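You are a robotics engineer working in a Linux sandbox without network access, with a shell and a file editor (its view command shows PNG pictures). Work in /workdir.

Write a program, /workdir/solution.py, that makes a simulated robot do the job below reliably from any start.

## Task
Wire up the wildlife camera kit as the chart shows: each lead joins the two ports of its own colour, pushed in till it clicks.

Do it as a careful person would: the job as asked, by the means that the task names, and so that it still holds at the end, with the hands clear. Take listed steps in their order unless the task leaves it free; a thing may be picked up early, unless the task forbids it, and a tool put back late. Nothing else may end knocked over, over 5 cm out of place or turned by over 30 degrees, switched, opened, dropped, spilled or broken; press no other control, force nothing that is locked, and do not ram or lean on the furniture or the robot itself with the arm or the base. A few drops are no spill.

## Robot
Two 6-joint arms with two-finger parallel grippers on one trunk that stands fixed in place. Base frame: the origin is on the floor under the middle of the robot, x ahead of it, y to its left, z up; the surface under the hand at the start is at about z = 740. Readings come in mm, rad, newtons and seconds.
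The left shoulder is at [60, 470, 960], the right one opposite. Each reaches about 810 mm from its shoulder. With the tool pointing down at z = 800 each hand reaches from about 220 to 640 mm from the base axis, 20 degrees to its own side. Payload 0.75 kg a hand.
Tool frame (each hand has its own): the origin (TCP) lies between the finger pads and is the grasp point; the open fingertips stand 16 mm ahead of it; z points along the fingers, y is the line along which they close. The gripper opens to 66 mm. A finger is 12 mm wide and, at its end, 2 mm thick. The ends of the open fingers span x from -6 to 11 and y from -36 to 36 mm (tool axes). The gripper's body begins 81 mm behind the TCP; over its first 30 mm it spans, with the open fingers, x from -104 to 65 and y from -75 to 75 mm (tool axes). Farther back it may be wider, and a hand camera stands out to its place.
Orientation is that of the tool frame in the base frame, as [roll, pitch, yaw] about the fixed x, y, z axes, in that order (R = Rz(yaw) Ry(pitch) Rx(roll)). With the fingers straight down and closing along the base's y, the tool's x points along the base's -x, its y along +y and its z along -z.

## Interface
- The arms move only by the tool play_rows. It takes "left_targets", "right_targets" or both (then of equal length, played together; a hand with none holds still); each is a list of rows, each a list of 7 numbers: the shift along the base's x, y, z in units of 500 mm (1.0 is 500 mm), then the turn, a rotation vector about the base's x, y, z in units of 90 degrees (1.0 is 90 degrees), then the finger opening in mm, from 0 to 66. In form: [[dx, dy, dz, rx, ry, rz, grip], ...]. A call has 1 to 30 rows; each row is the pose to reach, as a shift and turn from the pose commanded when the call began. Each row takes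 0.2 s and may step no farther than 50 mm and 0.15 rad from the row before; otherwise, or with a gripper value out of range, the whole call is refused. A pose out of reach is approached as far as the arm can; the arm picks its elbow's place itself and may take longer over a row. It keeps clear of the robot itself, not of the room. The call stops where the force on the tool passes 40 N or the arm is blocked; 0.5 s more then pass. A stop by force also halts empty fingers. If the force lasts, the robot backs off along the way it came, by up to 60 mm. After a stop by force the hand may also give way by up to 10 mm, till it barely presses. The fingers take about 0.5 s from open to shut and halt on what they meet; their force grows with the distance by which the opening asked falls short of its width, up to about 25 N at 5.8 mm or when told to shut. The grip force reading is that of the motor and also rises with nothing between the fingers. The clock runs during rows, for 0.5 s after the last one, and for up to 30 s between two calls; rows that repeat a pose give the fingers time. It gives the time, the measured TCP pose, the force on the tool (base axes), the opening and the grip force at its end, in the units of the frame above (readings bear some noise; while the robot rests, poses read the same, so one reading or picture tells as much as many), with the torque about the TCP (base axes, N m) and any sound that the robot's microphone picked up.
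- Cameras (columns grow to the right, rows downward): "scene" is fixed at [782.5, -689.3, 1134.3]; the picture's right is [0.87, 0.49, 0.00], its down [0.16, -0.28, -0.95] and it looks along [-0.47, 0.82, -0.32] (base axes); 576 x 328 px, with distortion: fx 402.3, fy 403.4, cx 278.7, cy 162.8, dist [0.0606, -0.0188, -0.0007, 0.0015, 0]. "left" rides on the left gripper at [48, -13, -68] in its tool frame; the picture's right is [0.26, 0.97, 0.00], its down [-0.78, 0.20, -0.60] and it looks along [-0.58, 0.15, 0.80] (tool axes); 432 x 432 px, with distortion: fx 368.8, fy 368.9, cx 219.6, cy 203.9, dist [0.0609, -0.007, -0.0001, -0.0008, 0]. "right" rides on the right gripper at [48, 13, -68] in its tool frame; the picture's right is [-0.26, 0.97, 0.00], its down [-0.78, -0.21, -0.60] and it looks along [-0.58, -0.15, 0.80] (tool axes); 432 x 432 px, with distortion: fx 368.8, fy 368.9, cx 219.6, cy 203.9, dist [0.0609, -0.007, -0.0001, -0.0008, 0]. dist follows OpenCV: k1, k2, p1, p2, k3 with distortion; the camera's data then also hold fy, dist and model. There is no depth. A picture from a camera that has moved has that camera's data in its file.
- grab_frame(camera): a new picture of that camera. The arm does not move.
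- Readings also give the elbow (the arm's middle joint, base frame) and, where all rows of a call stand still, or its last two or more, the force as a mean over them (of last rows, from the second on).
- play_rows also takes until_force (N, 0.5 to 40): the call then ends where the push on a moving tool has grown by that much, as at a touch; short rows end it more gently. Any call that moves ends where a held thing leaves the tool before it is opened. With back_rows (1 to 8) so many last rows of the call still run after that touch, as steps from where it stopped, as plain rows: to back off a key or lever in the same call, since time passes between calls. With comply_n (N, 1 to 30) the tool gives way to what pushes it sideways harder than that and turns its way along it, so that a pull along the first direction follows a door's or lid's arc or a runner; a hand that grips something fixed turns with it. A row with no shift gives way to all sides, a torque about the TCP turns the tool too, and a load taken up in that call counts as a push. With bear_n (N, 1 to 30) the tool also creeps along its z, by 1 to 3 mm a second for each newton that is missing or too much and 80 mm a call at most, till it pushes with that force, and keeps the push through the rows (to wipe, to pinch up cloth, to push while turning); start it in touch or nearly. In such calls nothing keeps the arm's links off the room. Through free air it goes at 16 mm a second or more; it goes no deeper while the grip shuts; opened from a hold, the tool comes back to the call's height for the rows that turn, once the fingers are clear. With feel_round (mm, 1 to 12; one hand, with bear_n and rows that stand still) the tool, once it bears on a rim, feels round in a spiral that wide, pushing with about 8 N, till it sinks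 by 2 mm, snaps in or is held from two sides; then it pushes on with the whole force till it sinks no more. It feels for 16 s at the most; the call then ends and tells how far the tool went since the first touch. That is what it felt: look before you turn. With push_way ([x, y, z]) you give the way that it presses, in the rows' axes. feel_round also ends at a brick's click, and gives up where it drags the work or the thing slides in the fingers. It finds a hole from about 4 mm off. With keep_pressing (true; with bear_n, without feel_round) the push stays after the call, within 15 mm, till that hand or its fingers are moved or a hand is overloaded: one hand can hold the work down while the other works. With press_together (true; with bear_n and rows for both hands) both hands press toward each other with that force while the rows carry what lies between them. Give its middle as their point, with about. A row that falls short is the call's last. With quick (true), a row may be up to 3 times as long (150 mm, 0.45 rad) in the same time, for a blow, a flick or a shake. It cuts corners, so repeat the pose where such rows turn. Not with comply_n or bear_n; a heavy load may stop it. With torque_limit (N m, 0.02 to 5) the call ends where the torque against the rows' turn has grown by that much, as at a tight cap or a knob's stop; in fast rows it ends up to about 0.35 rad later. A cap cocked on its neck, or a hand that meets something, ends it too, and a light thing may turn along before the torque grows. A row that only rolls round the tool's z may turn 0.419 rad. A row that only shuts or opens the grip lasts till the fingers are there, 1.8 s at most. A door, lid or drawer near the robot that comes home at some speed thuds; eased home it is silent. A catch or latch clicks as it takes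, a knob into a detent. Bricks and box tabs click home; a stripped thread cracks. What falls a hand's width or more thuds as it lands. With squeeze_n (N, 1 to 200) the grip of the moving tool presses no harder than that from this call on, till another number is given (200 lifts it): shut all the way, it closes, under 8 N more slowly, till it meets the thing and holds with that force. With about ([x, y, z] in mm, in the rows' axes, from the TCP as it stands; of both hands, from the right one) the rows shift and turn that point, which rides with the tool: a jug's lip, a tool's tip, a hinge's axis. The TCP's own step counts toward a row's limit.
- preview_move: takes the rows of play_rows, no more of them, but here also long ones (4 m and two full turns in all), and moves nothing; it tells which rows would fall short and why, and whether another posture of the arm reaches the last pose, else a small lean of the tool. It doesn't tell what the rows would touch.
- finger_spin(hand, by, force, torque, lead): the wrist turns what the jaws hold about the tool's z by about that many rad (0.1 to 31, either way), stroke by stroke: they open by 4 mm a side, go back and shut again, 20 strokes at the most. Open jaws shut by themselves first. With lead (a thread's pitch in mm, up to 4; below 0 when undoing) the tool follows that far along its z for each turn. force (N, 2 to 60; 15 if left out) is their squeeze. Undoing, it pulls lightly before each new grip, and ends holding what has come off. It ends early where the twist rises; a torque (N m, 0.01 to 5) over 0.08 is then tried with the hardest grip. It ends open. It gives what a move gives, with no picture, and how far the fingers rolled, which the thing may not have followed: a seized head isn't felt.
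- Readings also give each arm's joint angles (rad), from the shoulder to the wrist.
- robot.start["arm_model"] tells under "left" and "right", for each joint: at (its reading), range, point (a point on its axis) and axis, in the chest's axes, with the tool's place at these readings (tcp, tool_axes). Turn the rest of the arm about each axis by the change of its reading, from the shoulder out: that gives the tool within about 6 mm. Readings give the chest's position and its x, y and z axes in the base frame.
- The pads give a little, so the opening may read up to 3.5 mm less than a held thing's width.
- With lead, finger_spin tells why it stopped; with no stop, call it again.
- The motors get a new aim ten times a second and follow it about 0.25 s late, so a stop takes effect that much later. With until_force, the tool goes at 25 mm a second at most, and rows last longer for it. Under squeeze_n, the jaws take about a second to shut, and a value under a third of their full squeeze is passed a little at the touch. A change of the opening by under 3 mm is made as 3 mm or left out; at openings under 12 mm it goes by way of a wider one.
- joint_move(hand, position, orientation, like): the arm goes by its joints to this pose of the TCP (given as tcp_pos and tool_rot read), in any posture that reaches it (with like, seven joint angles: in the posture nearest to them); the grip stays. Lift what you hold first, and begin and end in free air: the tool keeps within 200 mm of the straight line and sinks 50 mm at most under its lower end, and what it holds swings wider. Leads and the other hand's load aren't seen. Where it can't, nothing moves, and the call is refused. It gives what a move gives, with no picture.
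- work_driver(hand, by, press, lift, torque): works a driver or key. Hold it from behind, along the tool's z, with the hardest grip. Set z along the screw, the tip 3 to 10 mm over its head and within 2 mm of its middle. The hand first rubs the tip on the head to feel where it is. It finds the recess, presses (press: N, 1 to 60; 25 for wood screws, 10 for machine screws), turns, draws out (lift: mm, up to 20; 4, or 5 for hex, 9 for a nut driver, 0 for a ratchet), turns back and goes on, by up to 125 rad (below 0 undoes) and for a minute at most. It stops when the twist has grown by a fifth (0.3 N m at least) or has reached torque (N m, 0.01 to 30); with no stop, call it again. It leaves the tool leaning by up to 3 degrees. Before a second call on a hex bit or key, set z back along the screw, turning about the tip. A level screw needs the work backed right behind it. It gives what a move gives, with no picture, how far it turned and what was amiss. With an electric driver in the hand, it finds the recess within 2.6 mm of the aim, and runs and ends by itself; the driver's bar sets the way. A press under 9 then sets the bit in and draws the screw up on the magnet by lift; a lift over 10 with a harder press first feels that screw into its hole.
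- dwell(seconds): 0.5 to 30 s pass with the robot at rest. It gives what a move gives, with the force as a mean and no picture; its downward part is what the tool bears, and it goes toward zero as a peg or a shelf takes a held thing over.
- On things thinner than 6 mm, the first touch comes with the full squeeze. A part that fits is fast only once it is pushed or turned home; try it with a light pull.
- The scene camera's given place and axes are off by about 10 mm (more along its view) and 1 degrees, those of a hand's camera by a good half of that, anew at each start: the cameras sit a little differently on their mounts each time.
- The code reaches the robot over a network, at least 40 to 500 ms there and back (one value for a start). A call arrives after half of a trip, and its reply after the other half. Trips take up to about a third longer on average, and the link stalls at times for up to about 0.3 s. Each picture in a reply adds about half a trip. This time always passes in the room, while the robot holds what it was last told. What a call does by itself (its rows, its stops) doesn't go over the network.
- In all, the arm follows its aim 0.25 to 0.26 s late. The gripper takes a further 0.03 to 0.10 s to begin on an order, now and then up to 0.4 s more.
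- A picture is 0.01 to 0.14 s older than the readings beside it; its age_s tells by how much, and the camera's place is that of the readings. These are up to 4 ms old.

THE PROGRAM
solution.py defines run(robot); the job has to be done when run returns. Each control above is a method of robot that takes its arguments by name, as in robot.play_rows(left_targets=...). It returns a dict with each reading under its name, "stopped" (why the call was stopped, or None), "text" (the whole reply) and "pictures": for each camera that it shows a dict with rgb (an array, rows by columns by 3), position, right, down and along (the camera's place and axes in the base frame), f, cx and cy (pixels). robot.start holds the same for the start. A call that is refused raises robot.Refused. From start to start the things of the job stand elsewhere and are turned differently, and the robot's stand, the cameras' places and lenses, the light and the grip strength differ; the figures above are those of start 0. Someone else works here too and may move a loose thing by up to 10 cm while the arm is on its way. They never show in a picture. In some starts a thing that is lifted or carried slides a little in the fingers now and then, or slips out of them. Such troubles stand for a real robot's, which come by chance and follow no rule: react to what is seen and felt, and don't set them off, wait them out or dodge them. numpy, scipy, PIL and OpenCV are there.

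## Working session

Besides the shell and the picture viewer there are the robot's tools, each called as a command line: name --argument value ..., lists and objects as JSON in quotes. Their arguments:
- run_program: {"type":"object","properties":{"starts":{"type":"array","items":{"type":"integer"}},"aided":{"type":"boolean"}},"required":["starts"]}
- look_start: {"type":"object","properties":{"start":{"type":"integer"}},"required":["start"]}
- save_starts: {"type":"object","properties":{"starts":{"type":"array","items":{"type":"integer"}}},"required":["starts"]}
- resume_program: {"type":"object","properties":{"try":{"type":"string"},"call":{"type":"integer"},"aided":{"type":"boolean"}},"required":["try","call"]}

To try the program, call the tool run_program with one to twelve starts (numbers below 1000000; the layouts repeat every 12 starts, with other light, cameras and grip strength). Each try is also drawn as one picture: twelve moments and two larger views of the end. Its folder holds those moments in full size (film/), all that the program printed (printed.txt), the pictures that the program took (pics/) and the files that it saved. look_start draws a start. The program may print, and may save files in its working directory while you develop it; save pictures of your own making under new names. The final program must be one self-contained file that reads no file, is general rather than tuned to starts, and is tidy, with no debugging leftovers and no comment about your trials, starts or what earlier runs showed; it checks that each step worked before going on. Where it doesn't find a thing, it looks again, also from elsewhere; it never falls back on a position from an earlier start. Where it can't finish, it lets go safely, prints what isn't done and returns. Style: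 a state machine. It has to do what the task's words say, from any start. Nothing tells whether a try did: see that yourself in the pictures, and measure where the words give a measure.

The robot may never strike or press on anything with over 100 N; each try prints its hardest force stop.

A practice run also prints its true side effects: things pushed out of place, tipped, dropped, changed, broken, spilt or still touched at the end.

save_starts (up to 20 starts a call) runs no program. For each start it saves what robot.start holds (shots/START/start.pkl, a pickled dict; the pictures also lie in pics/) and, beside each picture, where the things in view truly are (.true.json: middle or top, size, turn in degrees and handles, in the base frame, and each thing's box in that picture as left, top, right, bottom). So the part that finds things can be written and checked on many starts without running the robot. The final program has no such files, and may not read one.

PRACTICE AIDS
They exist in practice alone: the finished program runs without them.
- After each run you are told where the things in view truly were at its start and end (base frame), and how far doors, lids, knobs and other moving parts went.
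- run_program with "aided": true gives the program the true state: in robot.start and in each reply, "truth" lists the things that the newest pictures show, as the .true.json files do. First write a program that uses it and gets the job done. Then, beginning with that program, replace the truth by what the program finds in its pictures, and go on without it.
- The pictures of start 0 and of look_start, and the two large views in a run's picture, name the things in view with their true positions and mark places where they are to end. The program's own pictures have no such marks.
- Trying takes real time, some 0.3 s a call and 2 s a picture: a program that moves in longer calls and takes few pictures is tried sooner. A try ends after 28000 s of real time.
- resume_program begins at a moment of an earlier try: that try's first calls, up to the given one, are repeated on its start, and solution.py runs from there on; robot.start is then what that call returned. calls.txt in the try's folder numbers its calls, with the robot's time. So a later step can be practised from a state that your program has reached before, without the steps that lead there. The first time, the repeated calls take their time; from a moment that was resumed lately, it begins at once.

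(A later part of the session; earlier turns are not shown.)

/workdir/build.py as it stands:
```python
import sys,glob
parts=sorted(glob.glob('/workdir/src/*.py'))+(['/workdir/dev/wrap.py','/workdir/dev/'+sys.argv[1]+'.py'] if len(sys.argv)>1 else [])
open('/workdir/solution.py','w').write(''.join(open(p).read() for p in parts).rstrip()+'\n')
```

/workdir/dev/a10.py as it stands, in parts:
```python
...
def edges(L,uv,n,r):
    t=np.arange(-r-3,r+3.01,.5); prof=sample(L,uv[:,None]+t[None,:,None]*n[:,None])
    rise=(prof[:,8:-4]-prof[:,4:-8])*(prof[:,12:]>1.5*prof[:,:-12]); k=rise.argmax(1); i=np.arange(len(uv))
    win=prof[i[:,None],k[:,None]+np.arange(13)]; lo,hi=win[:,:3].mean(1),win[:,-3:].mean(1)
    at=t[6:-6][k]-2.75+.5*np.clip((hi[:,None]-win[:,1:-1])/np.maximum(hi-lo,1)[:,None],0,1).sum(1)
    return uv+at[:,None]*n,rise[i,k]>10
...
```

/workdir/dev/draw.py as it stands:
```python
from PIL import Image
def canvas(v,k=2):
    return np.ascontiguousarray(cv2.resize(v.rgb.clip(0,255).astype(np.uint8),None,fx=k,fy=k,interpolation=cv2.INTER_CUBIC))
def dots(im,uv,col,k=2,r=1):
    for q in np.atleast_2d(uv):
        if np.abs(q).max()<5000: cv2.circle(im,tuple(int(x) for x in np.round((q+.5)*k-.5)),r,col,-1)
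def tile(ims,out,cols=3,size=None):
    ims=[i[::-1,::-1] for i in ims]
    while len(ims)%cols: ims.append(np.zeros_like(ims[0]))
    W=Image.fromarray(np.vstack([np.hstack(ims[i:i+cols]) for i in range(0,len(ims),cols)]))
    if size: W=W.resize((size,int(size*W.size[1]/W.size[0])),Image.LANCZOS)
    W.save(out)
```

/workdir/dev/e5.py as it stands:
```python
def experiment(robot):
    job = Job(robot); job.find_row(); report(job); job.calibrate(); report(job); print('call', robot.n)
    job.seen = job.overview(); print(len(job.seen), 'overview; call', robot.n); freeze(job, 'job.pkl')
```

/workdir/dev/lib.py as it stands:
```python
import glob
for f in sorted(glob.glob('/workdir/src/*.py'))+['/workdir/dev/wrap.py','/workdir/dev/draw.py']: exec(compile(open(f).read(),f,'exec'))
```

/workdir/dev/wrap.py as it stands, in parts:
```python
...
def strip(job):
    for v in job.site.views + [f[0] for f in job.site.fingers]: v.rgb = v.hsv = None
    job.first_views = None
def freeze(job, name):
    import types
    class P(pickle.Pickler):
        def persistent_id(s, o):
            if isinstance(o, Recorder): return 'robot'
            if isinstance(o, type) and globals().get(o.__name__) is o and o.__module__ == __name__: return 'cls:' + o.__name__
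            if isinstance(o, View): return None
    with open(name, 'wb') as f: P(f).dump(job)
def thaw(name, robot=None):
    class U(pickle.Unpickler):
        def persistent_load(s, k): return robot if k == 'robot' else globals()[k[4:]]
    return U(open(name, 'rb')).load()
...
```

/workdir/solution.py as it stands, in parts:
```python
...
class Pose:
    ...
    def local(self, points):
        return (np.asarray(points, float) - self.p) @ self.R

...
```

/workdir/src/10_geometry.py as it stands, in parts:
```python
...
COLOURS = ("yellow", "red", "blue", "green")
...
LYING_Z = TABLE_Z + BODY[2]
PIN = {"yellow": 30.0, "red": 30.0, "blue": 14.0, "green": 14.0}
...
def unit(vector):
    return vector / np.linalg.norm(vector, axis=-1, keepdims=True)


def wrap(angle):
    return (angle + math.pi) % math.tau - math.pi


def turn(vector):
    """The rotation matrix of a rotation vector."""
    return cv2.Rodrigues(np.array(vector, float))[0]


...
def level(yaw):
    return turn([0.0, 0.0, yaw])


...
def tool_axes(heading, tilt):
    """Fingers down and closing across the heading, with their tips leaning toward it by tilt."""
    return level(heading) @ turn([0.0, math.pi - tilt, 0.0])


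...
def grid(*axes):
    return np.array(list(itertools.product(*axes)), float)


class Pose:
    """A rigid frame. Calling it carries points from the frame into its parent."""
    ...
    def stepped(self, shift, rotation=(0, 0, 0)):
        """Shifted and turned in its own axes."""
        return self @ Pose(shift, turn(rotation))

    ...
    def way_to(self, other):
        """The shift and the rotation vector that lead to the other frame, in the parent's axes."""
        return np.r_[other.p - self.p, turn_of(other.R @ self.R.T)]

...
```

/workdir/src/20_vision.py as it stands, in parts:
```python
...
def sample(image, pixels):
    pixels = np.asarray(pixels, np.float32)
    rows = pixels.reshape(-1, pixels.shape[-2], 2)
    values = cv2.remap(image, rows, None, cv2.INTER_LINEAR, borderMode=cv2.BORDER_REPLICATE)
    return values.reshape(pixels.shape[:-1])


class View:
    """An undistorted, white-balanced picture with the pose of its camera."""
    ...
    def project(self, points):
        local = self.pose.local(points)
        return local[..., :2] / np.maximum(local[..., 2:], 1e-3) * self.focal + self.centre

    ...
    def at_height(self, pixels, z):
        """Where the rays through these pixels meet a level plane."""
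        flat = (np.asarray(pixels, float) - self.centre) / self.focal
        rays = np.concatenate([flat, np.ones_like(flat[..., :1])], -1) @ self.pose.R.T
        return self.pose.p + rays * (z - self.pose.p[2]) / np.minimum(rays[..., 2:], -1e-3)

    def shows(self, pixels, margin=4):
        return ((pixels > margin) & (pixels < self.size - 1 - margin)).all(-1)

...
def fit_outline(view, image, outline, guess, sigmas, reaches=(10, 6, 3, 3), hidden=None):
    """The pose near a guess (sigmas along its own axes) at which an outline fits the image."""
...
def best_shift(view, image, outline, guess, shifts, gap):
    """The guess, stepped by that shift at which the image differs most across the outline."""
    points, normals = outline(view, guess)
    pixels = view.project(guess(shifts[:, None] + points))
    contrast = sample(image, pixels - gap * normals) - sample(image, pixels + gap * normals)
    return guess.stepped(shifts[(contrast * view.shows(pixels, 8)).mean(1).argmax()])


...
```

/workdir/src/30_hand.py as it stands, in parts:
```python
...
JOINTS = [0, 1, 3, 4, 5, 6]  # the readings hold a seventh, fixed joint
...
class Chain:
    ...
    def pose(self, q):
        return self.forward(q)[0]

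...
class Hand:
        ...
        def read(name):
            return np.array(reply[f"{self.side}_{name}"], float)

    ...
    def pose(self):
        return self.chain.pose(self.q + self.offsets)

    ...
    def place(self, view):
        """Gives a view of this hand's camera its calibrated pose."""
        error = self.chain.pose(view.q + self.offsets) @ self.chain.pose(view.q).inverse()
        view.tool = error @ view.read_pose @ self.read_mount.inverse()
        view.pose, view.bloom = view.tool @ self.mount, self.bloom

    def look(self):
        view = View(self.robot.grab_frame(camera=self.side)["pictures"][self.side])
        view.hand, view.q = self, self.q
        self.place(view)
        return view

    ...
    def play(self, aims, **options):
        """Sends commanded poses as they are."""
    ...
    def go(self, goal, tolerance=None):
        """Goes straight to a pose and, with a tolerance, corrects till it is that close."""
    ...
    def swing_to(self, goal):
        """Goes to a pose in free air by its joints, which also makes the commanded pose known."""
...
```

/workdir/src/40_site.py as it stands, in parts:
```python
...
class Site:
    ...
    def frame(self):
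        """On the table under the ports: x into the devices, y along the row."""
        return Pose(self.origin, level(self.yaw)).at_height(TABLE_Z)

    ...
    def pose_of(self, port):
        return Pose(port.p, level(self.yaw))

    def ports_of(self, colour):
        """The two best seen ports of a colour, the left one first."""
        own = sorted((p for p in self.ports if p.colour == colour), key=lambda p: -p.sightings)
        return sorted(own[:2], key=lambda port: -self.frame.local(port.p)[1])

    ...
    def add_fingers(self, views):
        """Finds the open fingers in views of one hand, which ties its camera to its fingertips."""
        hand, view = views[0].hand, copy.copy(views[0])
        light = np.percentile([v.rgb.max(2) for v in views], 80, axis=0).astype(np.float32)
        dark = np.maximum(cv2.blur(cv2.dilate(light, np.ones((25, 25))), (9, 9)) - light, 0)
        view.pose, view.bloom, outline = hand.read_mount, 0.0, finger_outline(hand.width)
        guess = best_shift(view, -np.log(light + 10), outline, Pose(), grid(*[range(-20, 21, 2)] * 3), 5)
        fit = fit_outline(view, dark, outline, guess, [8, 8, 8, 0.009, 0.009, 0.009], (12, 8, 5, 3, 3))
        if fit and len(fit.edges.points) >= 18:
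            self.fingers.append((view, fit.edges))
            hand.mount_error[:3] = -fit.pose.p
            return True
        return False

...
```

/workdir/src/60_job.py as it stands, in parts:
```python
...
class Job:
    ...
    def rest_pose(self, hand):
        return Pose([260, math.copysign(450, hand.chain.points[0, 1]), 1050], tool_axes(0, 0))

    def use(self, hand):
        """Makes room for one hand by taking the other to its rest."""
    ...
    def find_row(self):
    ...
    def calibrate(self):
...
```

```bash
cd /workdir; python3 - <<'E'
s=open('src/20_vision.py').read()
s=s.replace('''    """The guess, stepped by that shift at which the image differs most across the outline."""
    points, normals = outline(view, guess)
    pixels = view.project(guess(shifts[:, None] + points))
    contrast = sample(image, pixels - gap * normals) - sample(image, pixels + gap * normals)
    return guess.stepped(shifts[(contrast * view.shows(pixels, 8)).mean(1).argmax()])
''','''    """The most contrast across an outline at any of these shifts, and the guess so shifted."""
    points, normals = outline(view, guess)
    pixels = view.project(guess(shifts[:, None] + points))
    contrast = sample(image, pixels - gap * normals) - sample(image, pixels + gap * normals)
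    contrast = (contrast * view.shows(pixels, 6)).mean(1)
    return contrast.max(), guess.stepped(shifts[contrast.argmax()])
''')
s=s.rstrip()+'''


def find_plugs(view, colour):
    """Fits of the plugs of one colour that lie on the table, the best first."""
    mask = view.mask(colour)
    depth = cv2.distanceTransform(mask, cv2.DIST_L2, 5)
    rows, columns = np.nonzero((depth >= cv2.dilate(depth, np.ones((7, 7)))) & (depth > 3))
    spots = view.at_height(np.column_stack([columns, rows]), LYING_Z)
    radii = depth[rows, columns] / view.scale(spots)
    mask, strength, tried, fits = mask.astype(np.float32), view.strength(colour), [], []
    for k in np.argsort(-radii):
        spot, scale = spots[k], view.scale(spots[k])
        if not 4.8 < radii[k] < 14 or scale < 0.6 or any(np.linalg.norm(spot - t) < 12 for t in tried):
            continue
        tried.append(spot)
        shifts = grid(np.arange(-10, 11, 2.5), (-2, 0, 2), [0])
        contrast, guess = max((best_shift(view, mask, plug_outline, Pose(spot, level(yaw)), shifts, 1.8 * scale)
                               for yaw in np.radians(np.arange(0, 360, 12))), key=lambda pair: pair[0])
        if contrast < 0.4:
            continue
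        tail = grid(np.arange(20, 36, 3), [0], [-1])
        ahead, behind = (sample(cv2.dilate(mask, np.ones((3, 3))), view.project(guess(tail * [s, 1, 1]))).mean()
                         for s in (1, -1))
        if ahead > behind:
            guess = guess.stepped([0, 0, 0], [0, 0, math.pi])
        fit = fit_outline(view, strength, plug_outline, guess, [8, 8, 3, 0.05, 0.06, 0.15],
                          (max(3, 4 * scale), max(3, 2 * scale), 3))
        if (fit and fit.share > 0.6 and abs(ahead - behind) > 0.3 and abs(fit.pose.p[2] - LYING_Z - 2) < 10
                and view.shows(view.project(fit.pose(grid((-13, 13), [0], [0])))).all()):
            fits.append(fit)
    fits.sort(key=lambda fit: -fit.share)
    return [fit for k, fit in enumerate(fits)
            if all(np.linalg.norm(fit.pose.p - better.pose.p) > 13 for better in fits[:k])]


'''
open('src/20_vision.py','w').write(s)
s=open('src/40_site.py').read()
s=s.replace("guess = best_shift(","_, guess = best_shift(")
open('src/40_site.py','w').write(s)
E
cat >> dev/lib.py <<'E'
def true_plugs(rec):
    plugs={}; leads={}
    for n,kw,r in rec:
        for t in r.get('truth',[]):
            if 'plug' in t['name']: plugs[(t['name'].split()[0],tuple(np.round(t['centre'])))]=t
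            if 'lead' in t['name']: leads[t['name'].split()[0]]=t
    out=[]
    for (c,_),t in plugs.items():
        a=np.radians(t['yaw']); u=np.array([np.cos(a),np.sin(a),0])
        if u@(np.array(t['centre'])-leads[c]['centre'])<0: u=-u
        out.append((c,np.array(t['centre'])-u*(PIN[c]-10)/2,math.atan2(u[1],u[0])))
    return out
def views_of(rec,job):
    out=[]; H={h.side:h for h in job.hands}; last=rec[0][2]
    for i,(n,kw,r) in enumerate(rec):
        if 'left_tcp_pos' in r: last=r
        if n=='grab_frame':
            v=View(r['pictures'][kw['camera']]); v.hand=H[kw['camera']]; v.q=np.array(last[kw['camera']+'_joint angles'])[JOINTS]; v.hand.place(v); v.call=i; v.width=last[kw['camera']+'_width']; out.append(v)
    return out
E
cat > dev/a17.py <<'E'
exec(open('dev/lib.py').read())
for d in sorted(glob.glob('runs/00[89]_start*/job.pkl')):
    job=thaw(d); rec=pickle.load(open(d[:-7]+'rec.pkl','rb')); T=true_plugs(rec); V=views_of(rec,job)[-5:]
    A=[];B=[];Z=[];bad=[];seen=set(); t0=time.time(); ims=[]
    for v in V:
        im=canvas(v)
        for c in COLOURS:
            for f in find_plugs(v,c):
                k=[i for i,t in enumerate(T) if t[0]==c and np.linalg.norm(t[1]-f.pose.p)<25 and abs(wrap(t[2]-f.pose.heading))<.3]
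                dots(im,f.edges.pixels,(255,255,255) if k else (255,0,255))
                if not k: bad.append((c,f.pose.p.round(),round(f.share,2))); continue
                seen.add(k[0]); A.append(v.at_height(v.project(f.pose.p),LYING_Z)); B.append(T[k[0]][1])
                g=fit_outline(v,v.strength(c),plug_outline,f.pose,[30,30,30,.02,.02,.1],(3,3)); Z.append(g.pose.p[2])
        ims.append(im)
    A=np.array(A)[:,:2];B=np.array(B)[:,:2]; a=(A-A.mean(0))@[1,1j]; b=(B-B.mean(0))@[1,1j]; k=(a@b.conj())/(b@b.conj())
    print(d[5:16],len(A),len(seen),'of',len(T),'shift',(A-B).mean(0),'scale %.3f rot %.2f rms %.1f'%(abs(k),np.degrees(np.angle(k)),np.std(a-k*b)),'z %.1f+-%.1f'%(np.median(Z),np.std(Z)),bad,'%.1fs'%(time.time()-t0))
    if 'start2' in d: tile(ims,'pics/s.png',3,1500)
E
python3 dev/a17.py
```

```text
008_start0/ 17 8 of 8 shift [5.3 3.1] scale 1.001 rot 0.18 rms 1.0 z 738.2+-3.4 [('blue', array([273., 507., 748.]), np.float64(0.88)), ('blue', array([301., 479., 748.]), np.float64(0.7)), ('blue', array([332., 449., 749.]), np.float64(0.61))] 2.2s
009_start1/ 15 8 of 8 shift [11.6  3.2] scale 0.998 rot -0.09 rms 1.8 z 739.6+-3.8 [('green', array([ 706., -121.,  747.]), np.float64(0.62)), ('blue', array([304., 370., 748.]), np.float64(1.0)), ('blue', array([313., 477., 748.]), np.float64(0.78))] 2.1s
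009_start11 12 8 of 8 shift [ 4.3 -1. ] scale 0.994 rot -0.31 rms 0.9 z 738.7+-3.8 [('green', array([ 458., -480.,  747.]), np.float64(0.62))] 1.2s
009_start2/ 13 7 of 8 shift [4.1 1.1] scale 0.999 rot -0.42 rms 1.8 z 739.4+-4.2 [('red', array([231., 202., 745.]), np.float64(1.0)), ('red', array([230., 202., 745.]), np.float64(1.0))] 1.5s
009_start4/ 14 7 of 8 shift [-5.9 -4.7] scale 0.999 rot -0.87 rms 1.1 z 737.6+-2.0 [('blue', array([567., 245., 747.]), np.float64(0.9)), ('yellow', array([344., 266., 745.]), np.float64(1.0))] 1.9s
009_start5/ 12 8 of 8 shift [-0.9  0.4] scale 1.003 rot 0.24 rms 0.8 z 735.3+-4.3 [('yellow', array([503., 274., 747.]), np.float64(0.62))] 1.6s
009_start6/ 13 8 of 8 shift [-3.3 -1.3] scale 0.998 rot -0.14 rms 1.0 z 737.3+-2.7 [] 1.7s
009_start8/ 12 8 of 8 shift [5.8 1.3] scale 0.996 rot -0.33 rms 1.7 z 739.4+-3.2 [('blue', array([336., 337., 748.]), np.float64(0.89))] 1.5s
009_start9/ 12 8 of 8 shift [ 2. -2.] scale 0.996 rot 0.07 rms 1.5 z 740.8+-3.6 [] 1.1s
```

View /workdir/pics/s.png

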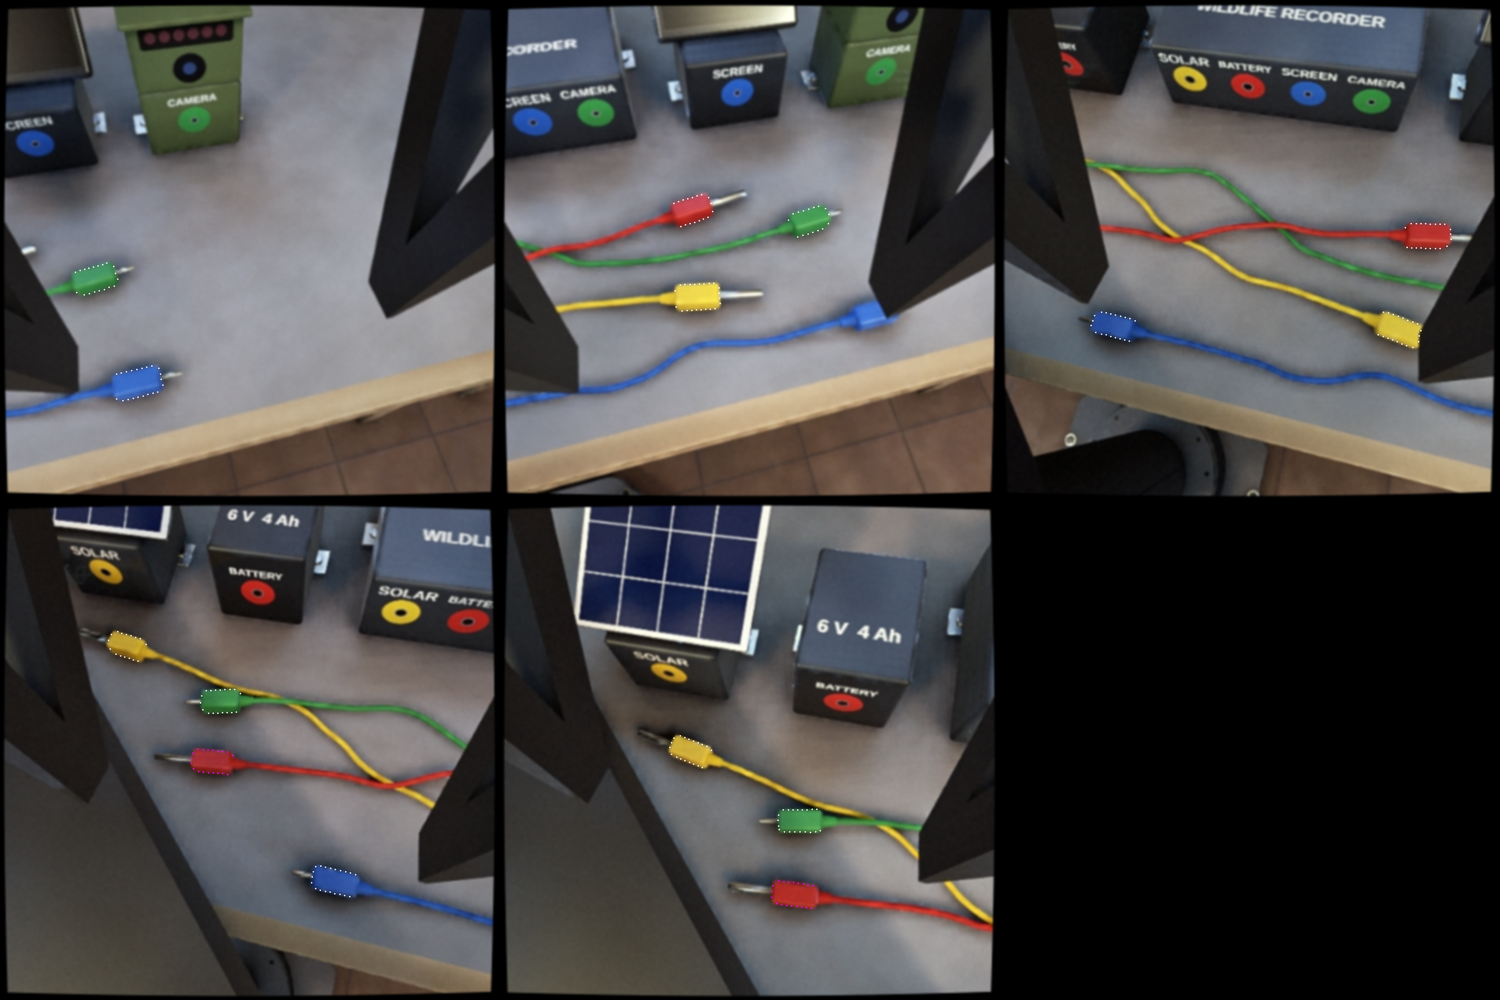

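```bash
cd /workdir
cat > dev/a18.py <<'E'
exec(open('dev/lib.py').read())
ims=[]; L=[]
for d in sorted(glob.glob('runs/00[89]_start*/job.pkl')):
    job=thaw(d); rec=pickle.load(open(d[:-7]+'rec.pkl','rb'))
    for v in views_of(rec,job):
        P=grid([180],np.arange(-500,500,10),[833]); ok=v.shows(v.project(P),15)&(v.pose.local(P)[:,2]>40)
        if ok.sum()>6: L.append((v.pose.p[0],v,P[ok],d))
L.sort(key=lambda l:l[0]); print([(round(l[0]),round(l[1].pose.p[2])) for l in L])
for x,v,P,d in [L[i] for i in np.linspace(0,len(L)-1,6).astype(int)]:
    v.rgb=255*(v.rgb/255)**.6; im=canvas(v); dots(im,v.project(P),(255,0,255),r=2); dots(im,v.project(P-[10,0,0]),(0,255,255),r=2); dots(im,v.project(P-[0,0,20]),(255,255,0),r=2); ims.append(im); print(d,v.pose.p)
tile(ims,'pics/s.png',3,1500)
E
python3 dev/a18.py
```

```text
[(165, 964), (204, 961), (221, 1041), (222, 1046), (223, 1043), (223, 1045), (223, 1043), (225, 1044), (226, 1046), (226, 1046), (227, 1045), (228, 1046), (228, 1046), (228, 1046), (249, 964), (262, 1043), (297, 963)]
runs/008_start0/job.pkl [164.8 189.4 963.7]
runs/009_start11/job.pkl [ 222.1 -422.6 1046.3]
runs/009_start11/job.pkl [ 223.5 -259.9 1043. ]
runs/008_start0/job.pkl [ 226.3  135.8 1046. ]
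runs/009_start1/job.pkl [ 227.8   29.9 1046. ]
runs/009_start8/job.pkl [296.7 120.8 963.2]
```

View /workdir/pics/s.png

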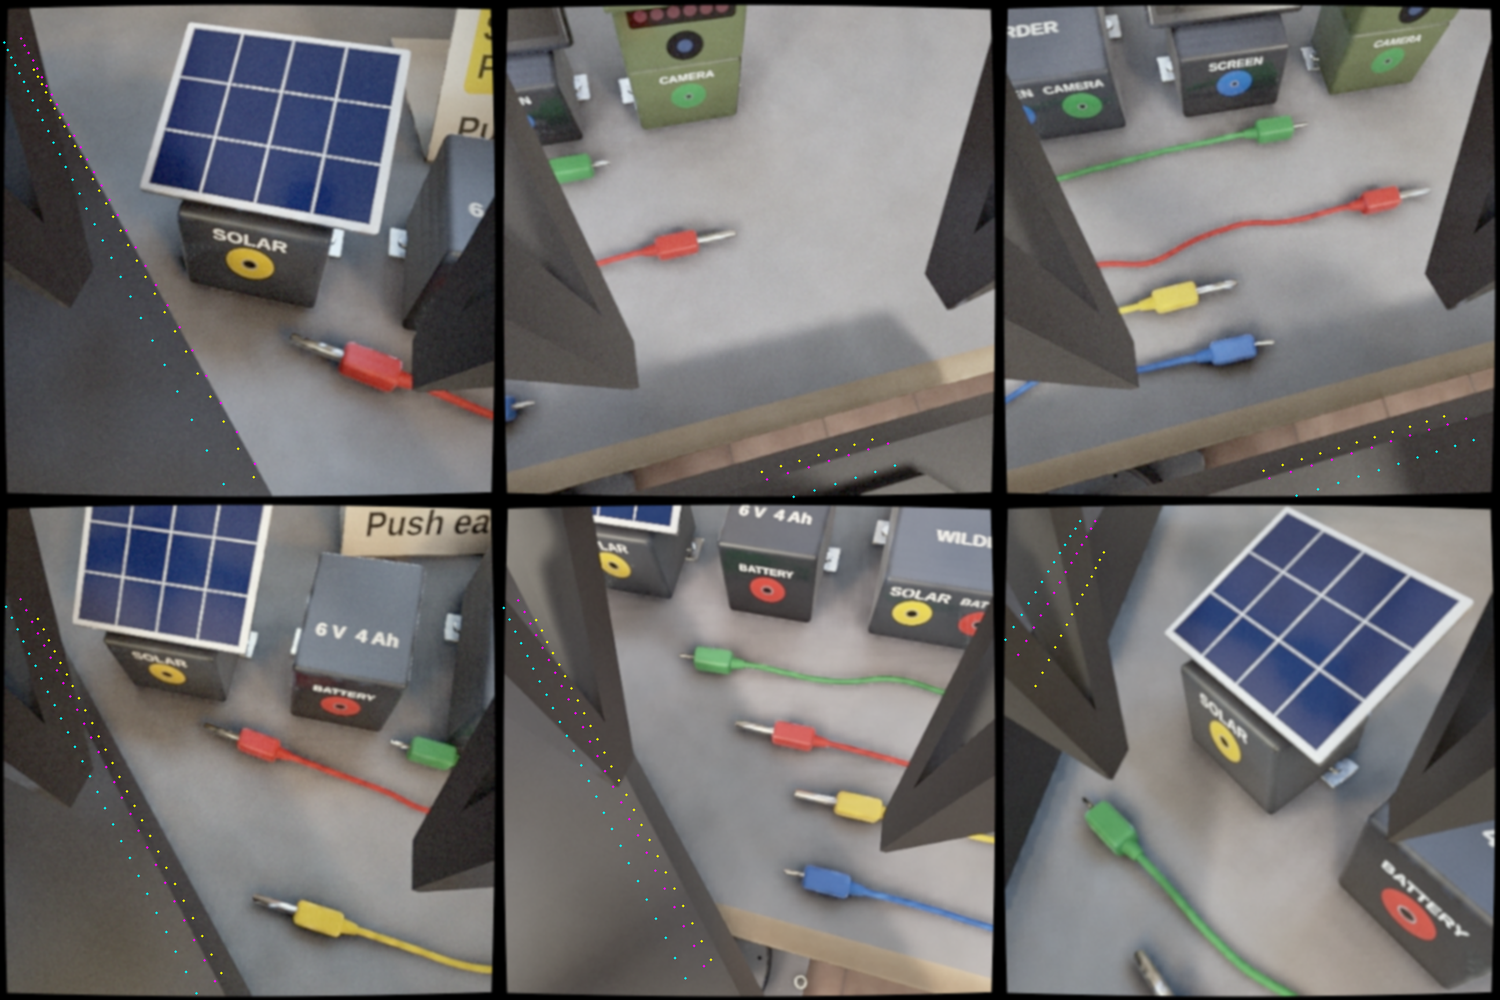

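```bash
cd /workdir; cat > dev/e6.py <<'E'
def experiment(robot):
    job = Job(robot); L, R = job.hands
    R.swing_to(job.rest_pose(R)); L.swing_to(Pose([300, 250, 950], tool_axes(0.6, 0.2)))
    def preview(poses):
        rows = []
        for aim in poses:
            way = L.aim.way_to(aim); rows.append([*(way[:3] / 500).tolist(), *(way[3:] / (math.pi / 2)).tolist(), 15.])
        return robot.preview_move(left_targets=rows)
    L.opening = 15; L.play([L.aim] * 3)
    for tilt in (0.44, 0.0):
        A = tool_axes(math.pi / 4, tilt)
        rep = preview([Pose([300, 270, 784], A)] + [Pose([x, 270, 784], A) for x in range(260, 150, -10)])
        print(tilt, {k: v for k, v in rep.items() if k not in ('truth', 'pictures')})
    rep = preview([Pose([120, 200, z], tool_axes(0, 0)) for z in range(900, 800, -10)]); print(rep['text'])
E
python3 build.py e6
```

```text
(no output)
```

run_program --starts '[0]' --aided true

```text
start 0: the program ran to its end; ended at 6 s after 6 calls; force stops 0; side effects: none; picture: runs/010_start0/film.png
truly, at the start (base frame, mm): blue lead middle [337.0, -89.0, 744.0]; blue plug middle [224.0, 20.0, 747.0], turned -47.0 degrees; blue plug middle [450.0, -197.0, 747.0], turned -44.0 degrees; yellow lead middle [371.0, -44.0, 743.0]; yellow plug middle [228.0, 116.0, 747.0], turned -55.0 degrees; yellow plug middle [515.0, -204.0, 747.0], turned -48.0 degrees; red lead middle [365.0, 113.0, 744.0]; red plug middle [258.0, 239.0, 747.0], turned -53.0 degrees; red plug middle [474.0, -10.0, 747.0], turned -56.0 degrees; green lead middle [497.0, 3.0, 743.0]; green plug middle [363.0, 161.0, 747.0], turned -58.0 degrees; green plug middle [638.0, -149.0, 747.0], turned -50.0 degrees; wiring chart middle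 [641.0, 300.0, 873.0], turned -34.0 degrees
truly, at the end (base frame, mm): blue lead middle [337.0, -89.0, 744.0]; blue plug middle [224.0, 20.0, 747.0], turned -47.0 degrees; blue plug middle [450.0, -197.0, 747.0], turned -44.0 degrees; yellow lead middle [371.0, -44.0, 743.0]; yellow plug middle [228.0, 116.0, 747.0], turned -55.0 degrees; yellow plug middle [515.0, -204.0, 747.0], turned -48.0 degrees; red lead middle [365.0, 113.0, 744.0]; red plug middle [258.0, 239.0, 747.0], turned -53.0 degrees; red plug middle [474.0, -10.0, 747.0], turned -56.0 degrees; green lead middle [497.0, 3.0, 743.0]; green plug middle [363.0, 161.0, 747.0], turned -58.0 degrees; green plug middle [638.0, -149.0, 747.0], turned -50.0 degrees; wiring chart middle [641.0, 300.0, 873.0], turned -34.0 degrees
0.44 {'stopped': None, 'text': "left hand would fall short: row 5, 6, 7, 8, 9, 10, 11, 12 (row 5: the arm would meet the robot's body; short by 7.0 mm and 0.0 rad; no clear posture reaches the last pose from here)", 'left hand would fall short': "row 5, 6, 7, 8, 9, 10, 11, 12 (row 5: the arm would meet the robot's body; short by 7.0 mm and 0.0 rad; no clear posture reaches the last pose from here)"}
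0.0 {'stopped': None, 'text': "left hand would fall short: row 7, 8, 9, 10, 11, 12 (row 7: the arm would meet the robot's body; short by 11.0 mm and 0.0 rad; no clear posture reaches the last pose from here)", 'left hand would fall short': "row 7, 8, 9, 10, 11, 12 (row 7: the arm would meet the robot's body; short by 11.0 mm and 0.0 rad; no clear posture reaches the last pose from here)"}
left hand would fall short: row 6, 7, 8, 9, 10 (row 6: the arm would meet the robot's body; short by 4.0 mm and 0.0 rad; no clear posture reaches the last pose from here)
calls 6 real 3 s cpu 1
```

```bash
cd /workdir
cat > dev/a19.py <<'E'
exec(open('dev/lib.py').read())
def box(x0,x1,y0,y1,z0,z1): return grid((x0,x1),(y0,y1),(z0,z1))
def slab(x0,z0,x1,z1,w,t): 
    d=unit(np.array([x1-x0,z1-z0])); n=np.array([-d[1],d[0]])*t
    return np.array([[x+k*n[0],y,z+k*n[1]] for x,z in((x0,z0),(x1,z1)) for y in(-w,w) for k in(0,1)])
exec(open('dev/devices.py').read())
E=[(a,b) for a in range(8) for b in range(a) if bin(a^b).count('1')==1]
V=[]
for d in sorted(glob.glob('runs/00[89]_start*/job.pkl')):
    job=thaw(d); rec=pickle.load(open(d[:-7]+'rec.pkl','rb')); site=job.site
    ports=sorted([p for c in COLOURS for p in site.ports_of(c)],key=lambda p:-site.frame.local(p.p)[1])
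    vs=views_of(rec,job)
    for v in vs:
        for w in site.views:
            if np.allclose(w.read_pose.p,v.read_pose.p): v.pose=w.pose; V.append((v,site,ports))
ims=[]
for i in map(int,sys.argv[1:]):
    C=[]
    for v,site,ports in V:
        o=ports[i].p+[0,0,25]
        if v.shows(v.project(o),110) and v.scale(o)>1.2 and any(p is ports[i] for w in site.views if w.pose is v.pose for p,e in w.rings):
            d=unit(v.pose.p-o)@site.frame.R; C.append((d,v,site,ports[i],o))
    for key in(lambda c:c[0][1],lambda c:-c[0][1],lambda c:-c[0][2],lambda c:c[0][2]):
        d,v,site,port,o=max(C,key=key); rgb=v.rgb; v.rgb=255*(rgb/255)**.6; im=canvas(v,3); v.rgb=rgb
        for B in DEV[i]:
            uv=(v.project(site.pose_of(port).at_height(740)(B))*3+1).clip(-3000,3000).astype(int)
            for a,b in E: cv2.line(im,tuple(uv[a]),tuple(uv[b]),(255,0,255),1)
        c=v.project(o)*3; r=int(95*v.scale(o)*3); ims.append(cv2.resize(cv2.getRectSubPix(im,(2*r,2*r),tuple(c)),(480,480),interpolation=cv2.INTER_AREA))
tile(ims,'pics/s.png',4)
E
cat > dev/devices.py <<'E'
DEV={0:[box(0,60,-35,35,0,60),slab(-10,64,65,105,52,4)],1:[box(0,70,-30,30,0,70)],2:[box(0,120,-165,27,0,62)],6:[box(0,60,-35,35,0,60),slab(10,60,45,115,48,8)],7:[box(0,60,-36,36,0,130),box(-10,64,-40,40,130,134)]}
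E
python3 dev/a19.py 0 1 7
```

```text
(no output)
```

View /workdir/pics/s.png

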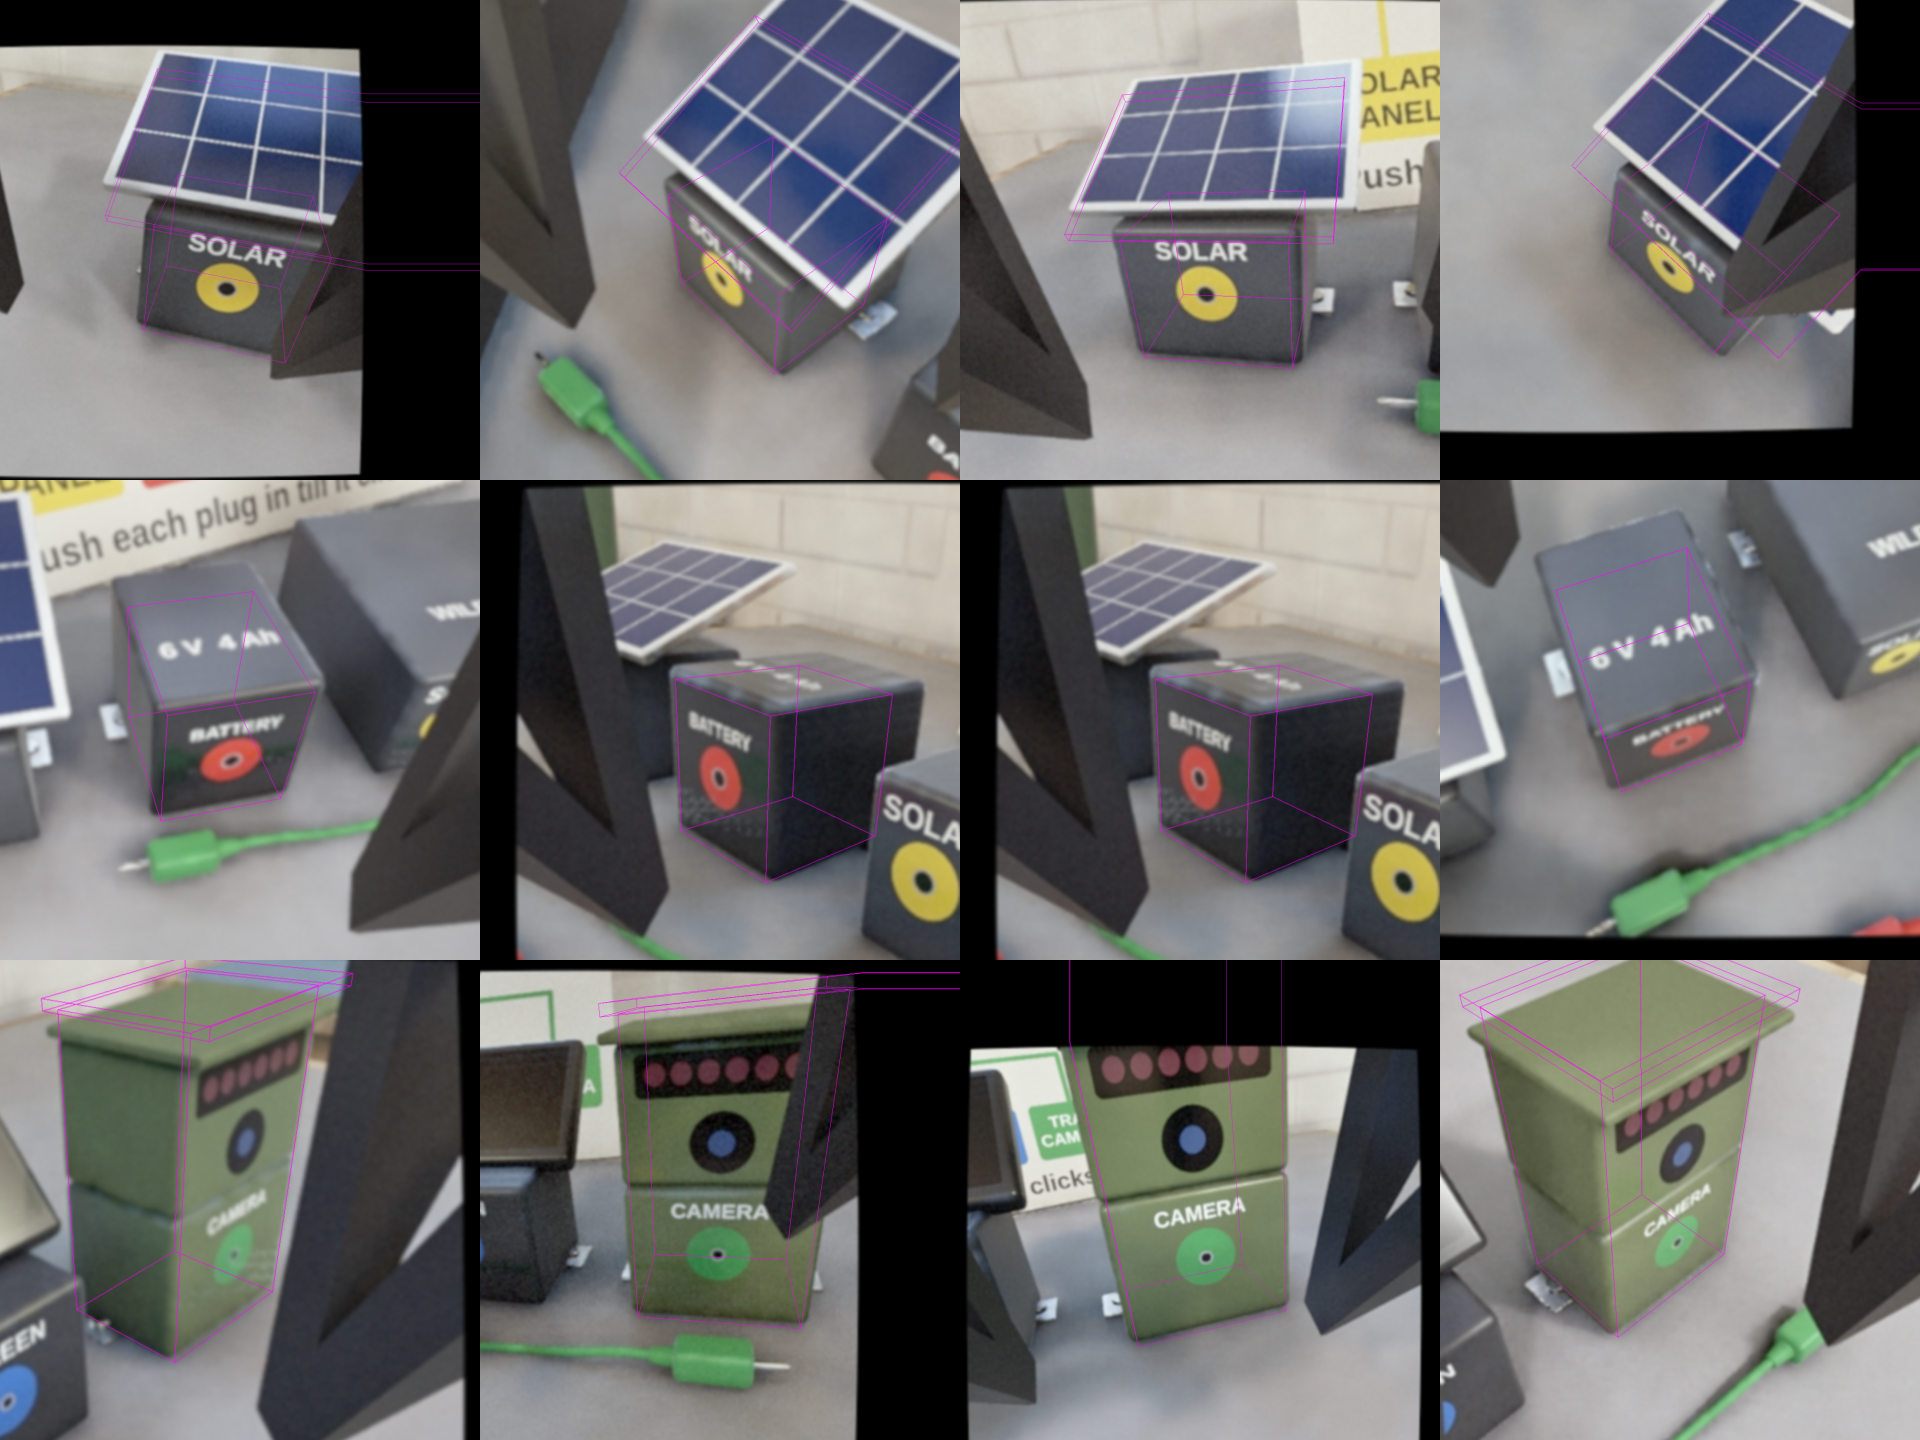

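```bash
cd /workdir; cat > dev/devices.py <<'E'
DEV={0:[box(0,60,-38,38,0,64),slab(3,70,72,110,55,4)],1:[box(0,85,-33,33,0,73)],2:[box(0,120,-165,27,0,66)],6:[box(0,60,-38,38,0,62),slab(10,62,45,115,50,8)],7:[box(0,60,-38,38,0,120),box(-10,66,-43,43,120,124)]}
E
sed -i 's/(480,480)/(360,360)/' dev/a19.py; python3 dev/a19.py 0 6 2
cat > dev/e7.py <<'E'
def experiment(robot):
    job = Job(robot); job.find_row(); job.calibrate(); L, R = job.hands
    job.use(L); job.use(R); shots = []
    R.swing_to(Pose([330, -190, 900], tool_axes(math.pi / 2, 0.9)))
    L.opening = 15
    for k, (hd, tilt) in enumerate(((0, 0), (-math.pi / 2, 0), (-math.pi / 4, 0), (0.7, 0))):
        L.swing_to(Pose([330, 20, 900], tool_axes(hd, tilt))); L.go(Pose([330, 20, 850], tool_axes(hd, tilt)))
        v = R.look(); shots.append((v.rgb, v.pose, L.pose, L.mount))
    R.swing_to(job.rest_pose(R))
    pickle.dump([(a, (b.p, b.R), (c.p, c.R), (d.p, d.R)) for a, b, c, d in shots], open('shots.pkl', 'wb')); freeze(job, 'job.pkl')
    out = []
    def preview(poses):
        rows = []
        for aim in poses:
            way = L.aim.way_to(aim); rows.append([*(way[:3] / 500).tolist(), *(way[3:] / (math.pi / 2)).tolist(), float(L.opening)])
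        return robot.preview_move(left_targets=rows).get('left hand would fall short', '')
    L.swing_to(Pose([300, 250, 950], tool_axes(0.6, 0.2)))
    cases = [(45, t, r, 782) for t in (-20, -10, 0, 10, 20, 30) for r in (0, 15, 30, 45, 55)] + [(h, t, 0, z) for h in (0, 90, -90, -45, 120) for t in (0, 25) for z in (757, 784)]
    for hd, t, r, z in cases:
        A = level(math.radians(hd)) @ turn([math.radians(r), 0, 0]) @ tool_axes(0, math.radians(t))
        xs = [330] + list(range(300, 150, -6)); txt = preview([Pose([x, 270, z], A) for x in xs])
        if not txt: out.append((hd, t, r, z, 0, '')); continue
        k = int(txt.split('row ')[1].split()[0].strip(',')) - 1
        if k > 0:
            xs = [330] + list(np.arange(xs[k - 1] + 2, xs[k] - 2, -1.0)); txt = preview([Pose([x, 270, z], A) for x in xs])
            k = int(txt.split('row ')[1].split()[0].strip(',')) - 1 if txt else -1
        out.append((hd, t, r, z, xs[k], txt.split(':')[1][:24] if txt else ''))
    pickle.dump(out, open('plate.pkl', 'wb'))
E
python3 build.py e7
```

```text
(no output)
```

View /workdir/pics/s.png

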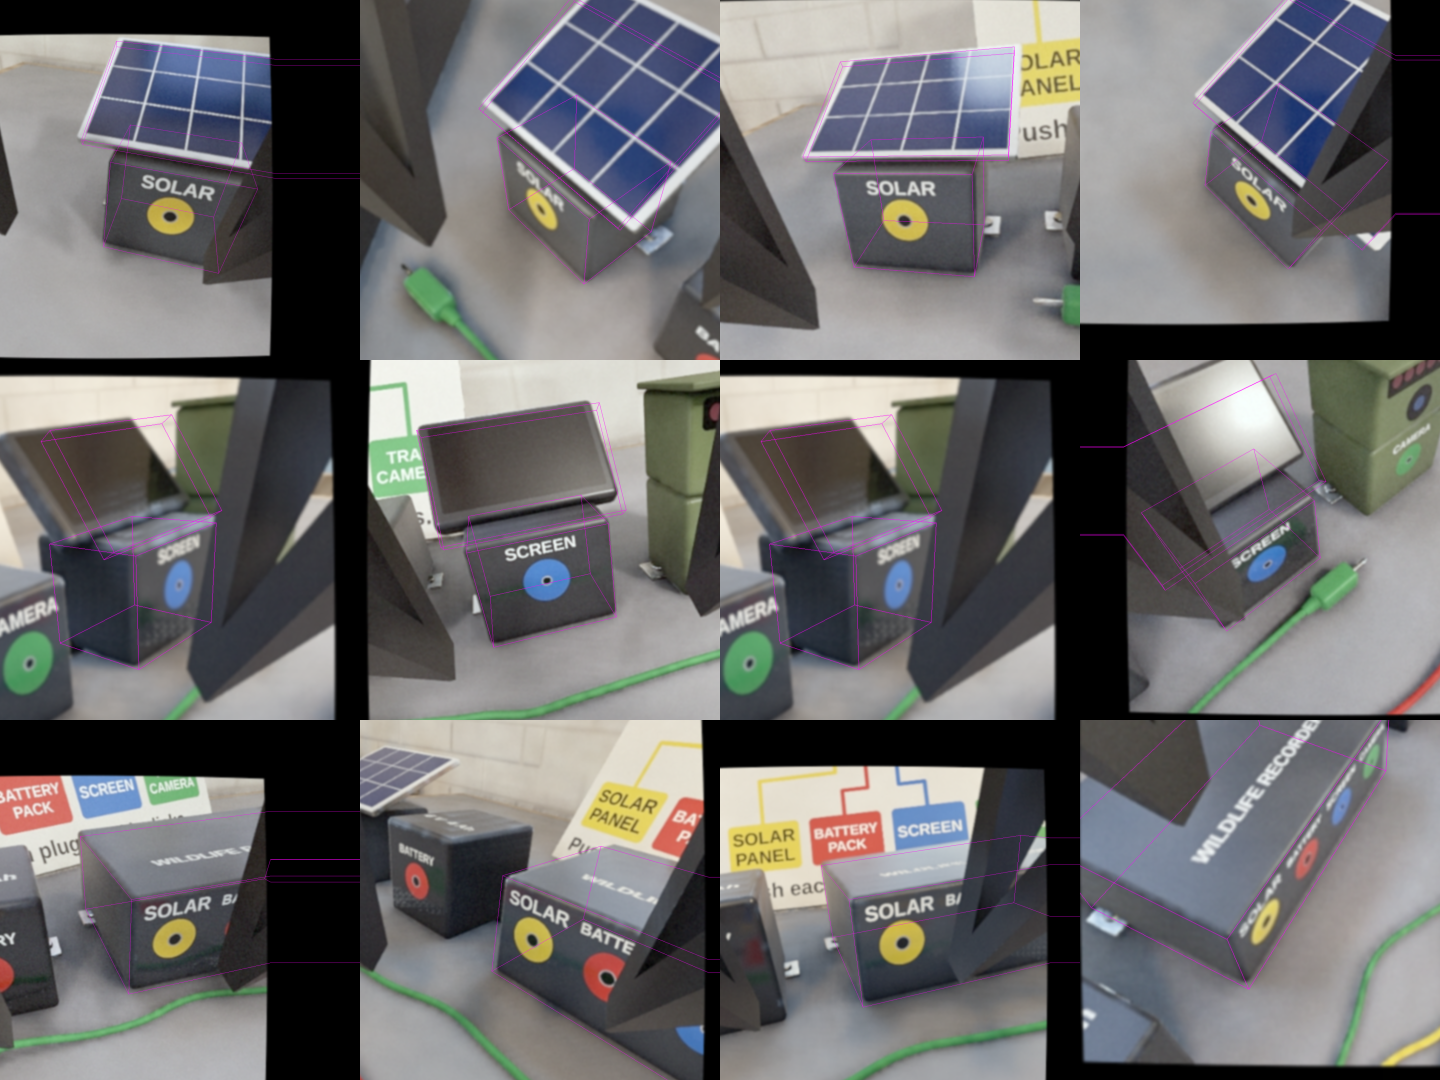

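run_program --starts '[5]' --aided true

```text
start 5: the program ran to its end; ended at 88 s after 156 calls; force stops 0; side effects: none; picture: runs/011_start5/film.png
truly, at the start (base frame, mm): blue lead middle [260.0, -36.0, 744.0]; blue plug middle [260.0, 121.0, 747.0], turned -93.0 degrees; blue plug middle [260.0, -193.0, 747.0], turned -90.0 degrees; yellow lead middle [305.0, 30.0, 743.0]; yellow plug middle [269.0, 242.0, 747.0], turned -87.0 degrees; yellow plug middle [340.0, -182.0, 747.0], turned -80.0 degrees; red lead middle [377.0, -50.0, 744.0]; red plug middle [377.0, 115.0, 747.0], turned -89.0 degrees; red plug middle [377.0, -215.0, 747.0], turned -94.0 degrees; green lead middle [429.0, -28.0, 743.0]; green plug middle [415.0, 178.0, 747.0], turned -93.0 degrees; green plug middle [443.0, -235.0, 747.0], turned -90.0 degrees
truly, at the end (base frame, mm): blue lead middle [260.0, -36.0, 744.0]; blue plug middle [260.0, 121.0, 747.0], turned -93.0 degrees; blue plug middle [260.0, -193.0, 747.0], turned -90.0 degrees; yellow lead middle [305.0, 30.0, 743.0]; yellow plug middle [269.0, 242.0, 747.0], turned -87.0 degrees; yellow plug middle [340.0, -182.0, 747.0], turned -80.0 degrees; red lead middle [377.0, -50.0, 744.0]; red plug middle [377.0, 115.0, 747.0], turned -89.0 degrees; red plug middle [377.0, -215.0, 747.0], turned -94.0 degrees; green lead middle [429.0, -28.0, 743.0]; green plug middle [415.0, 178.0, 747.0], turned -93.0 degrees; green plug middle [443.0, -235.0, 747.0], turned -90.0 degrees
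left 8 True
right 9 True
calls 156 real 64 s cpu 5
```

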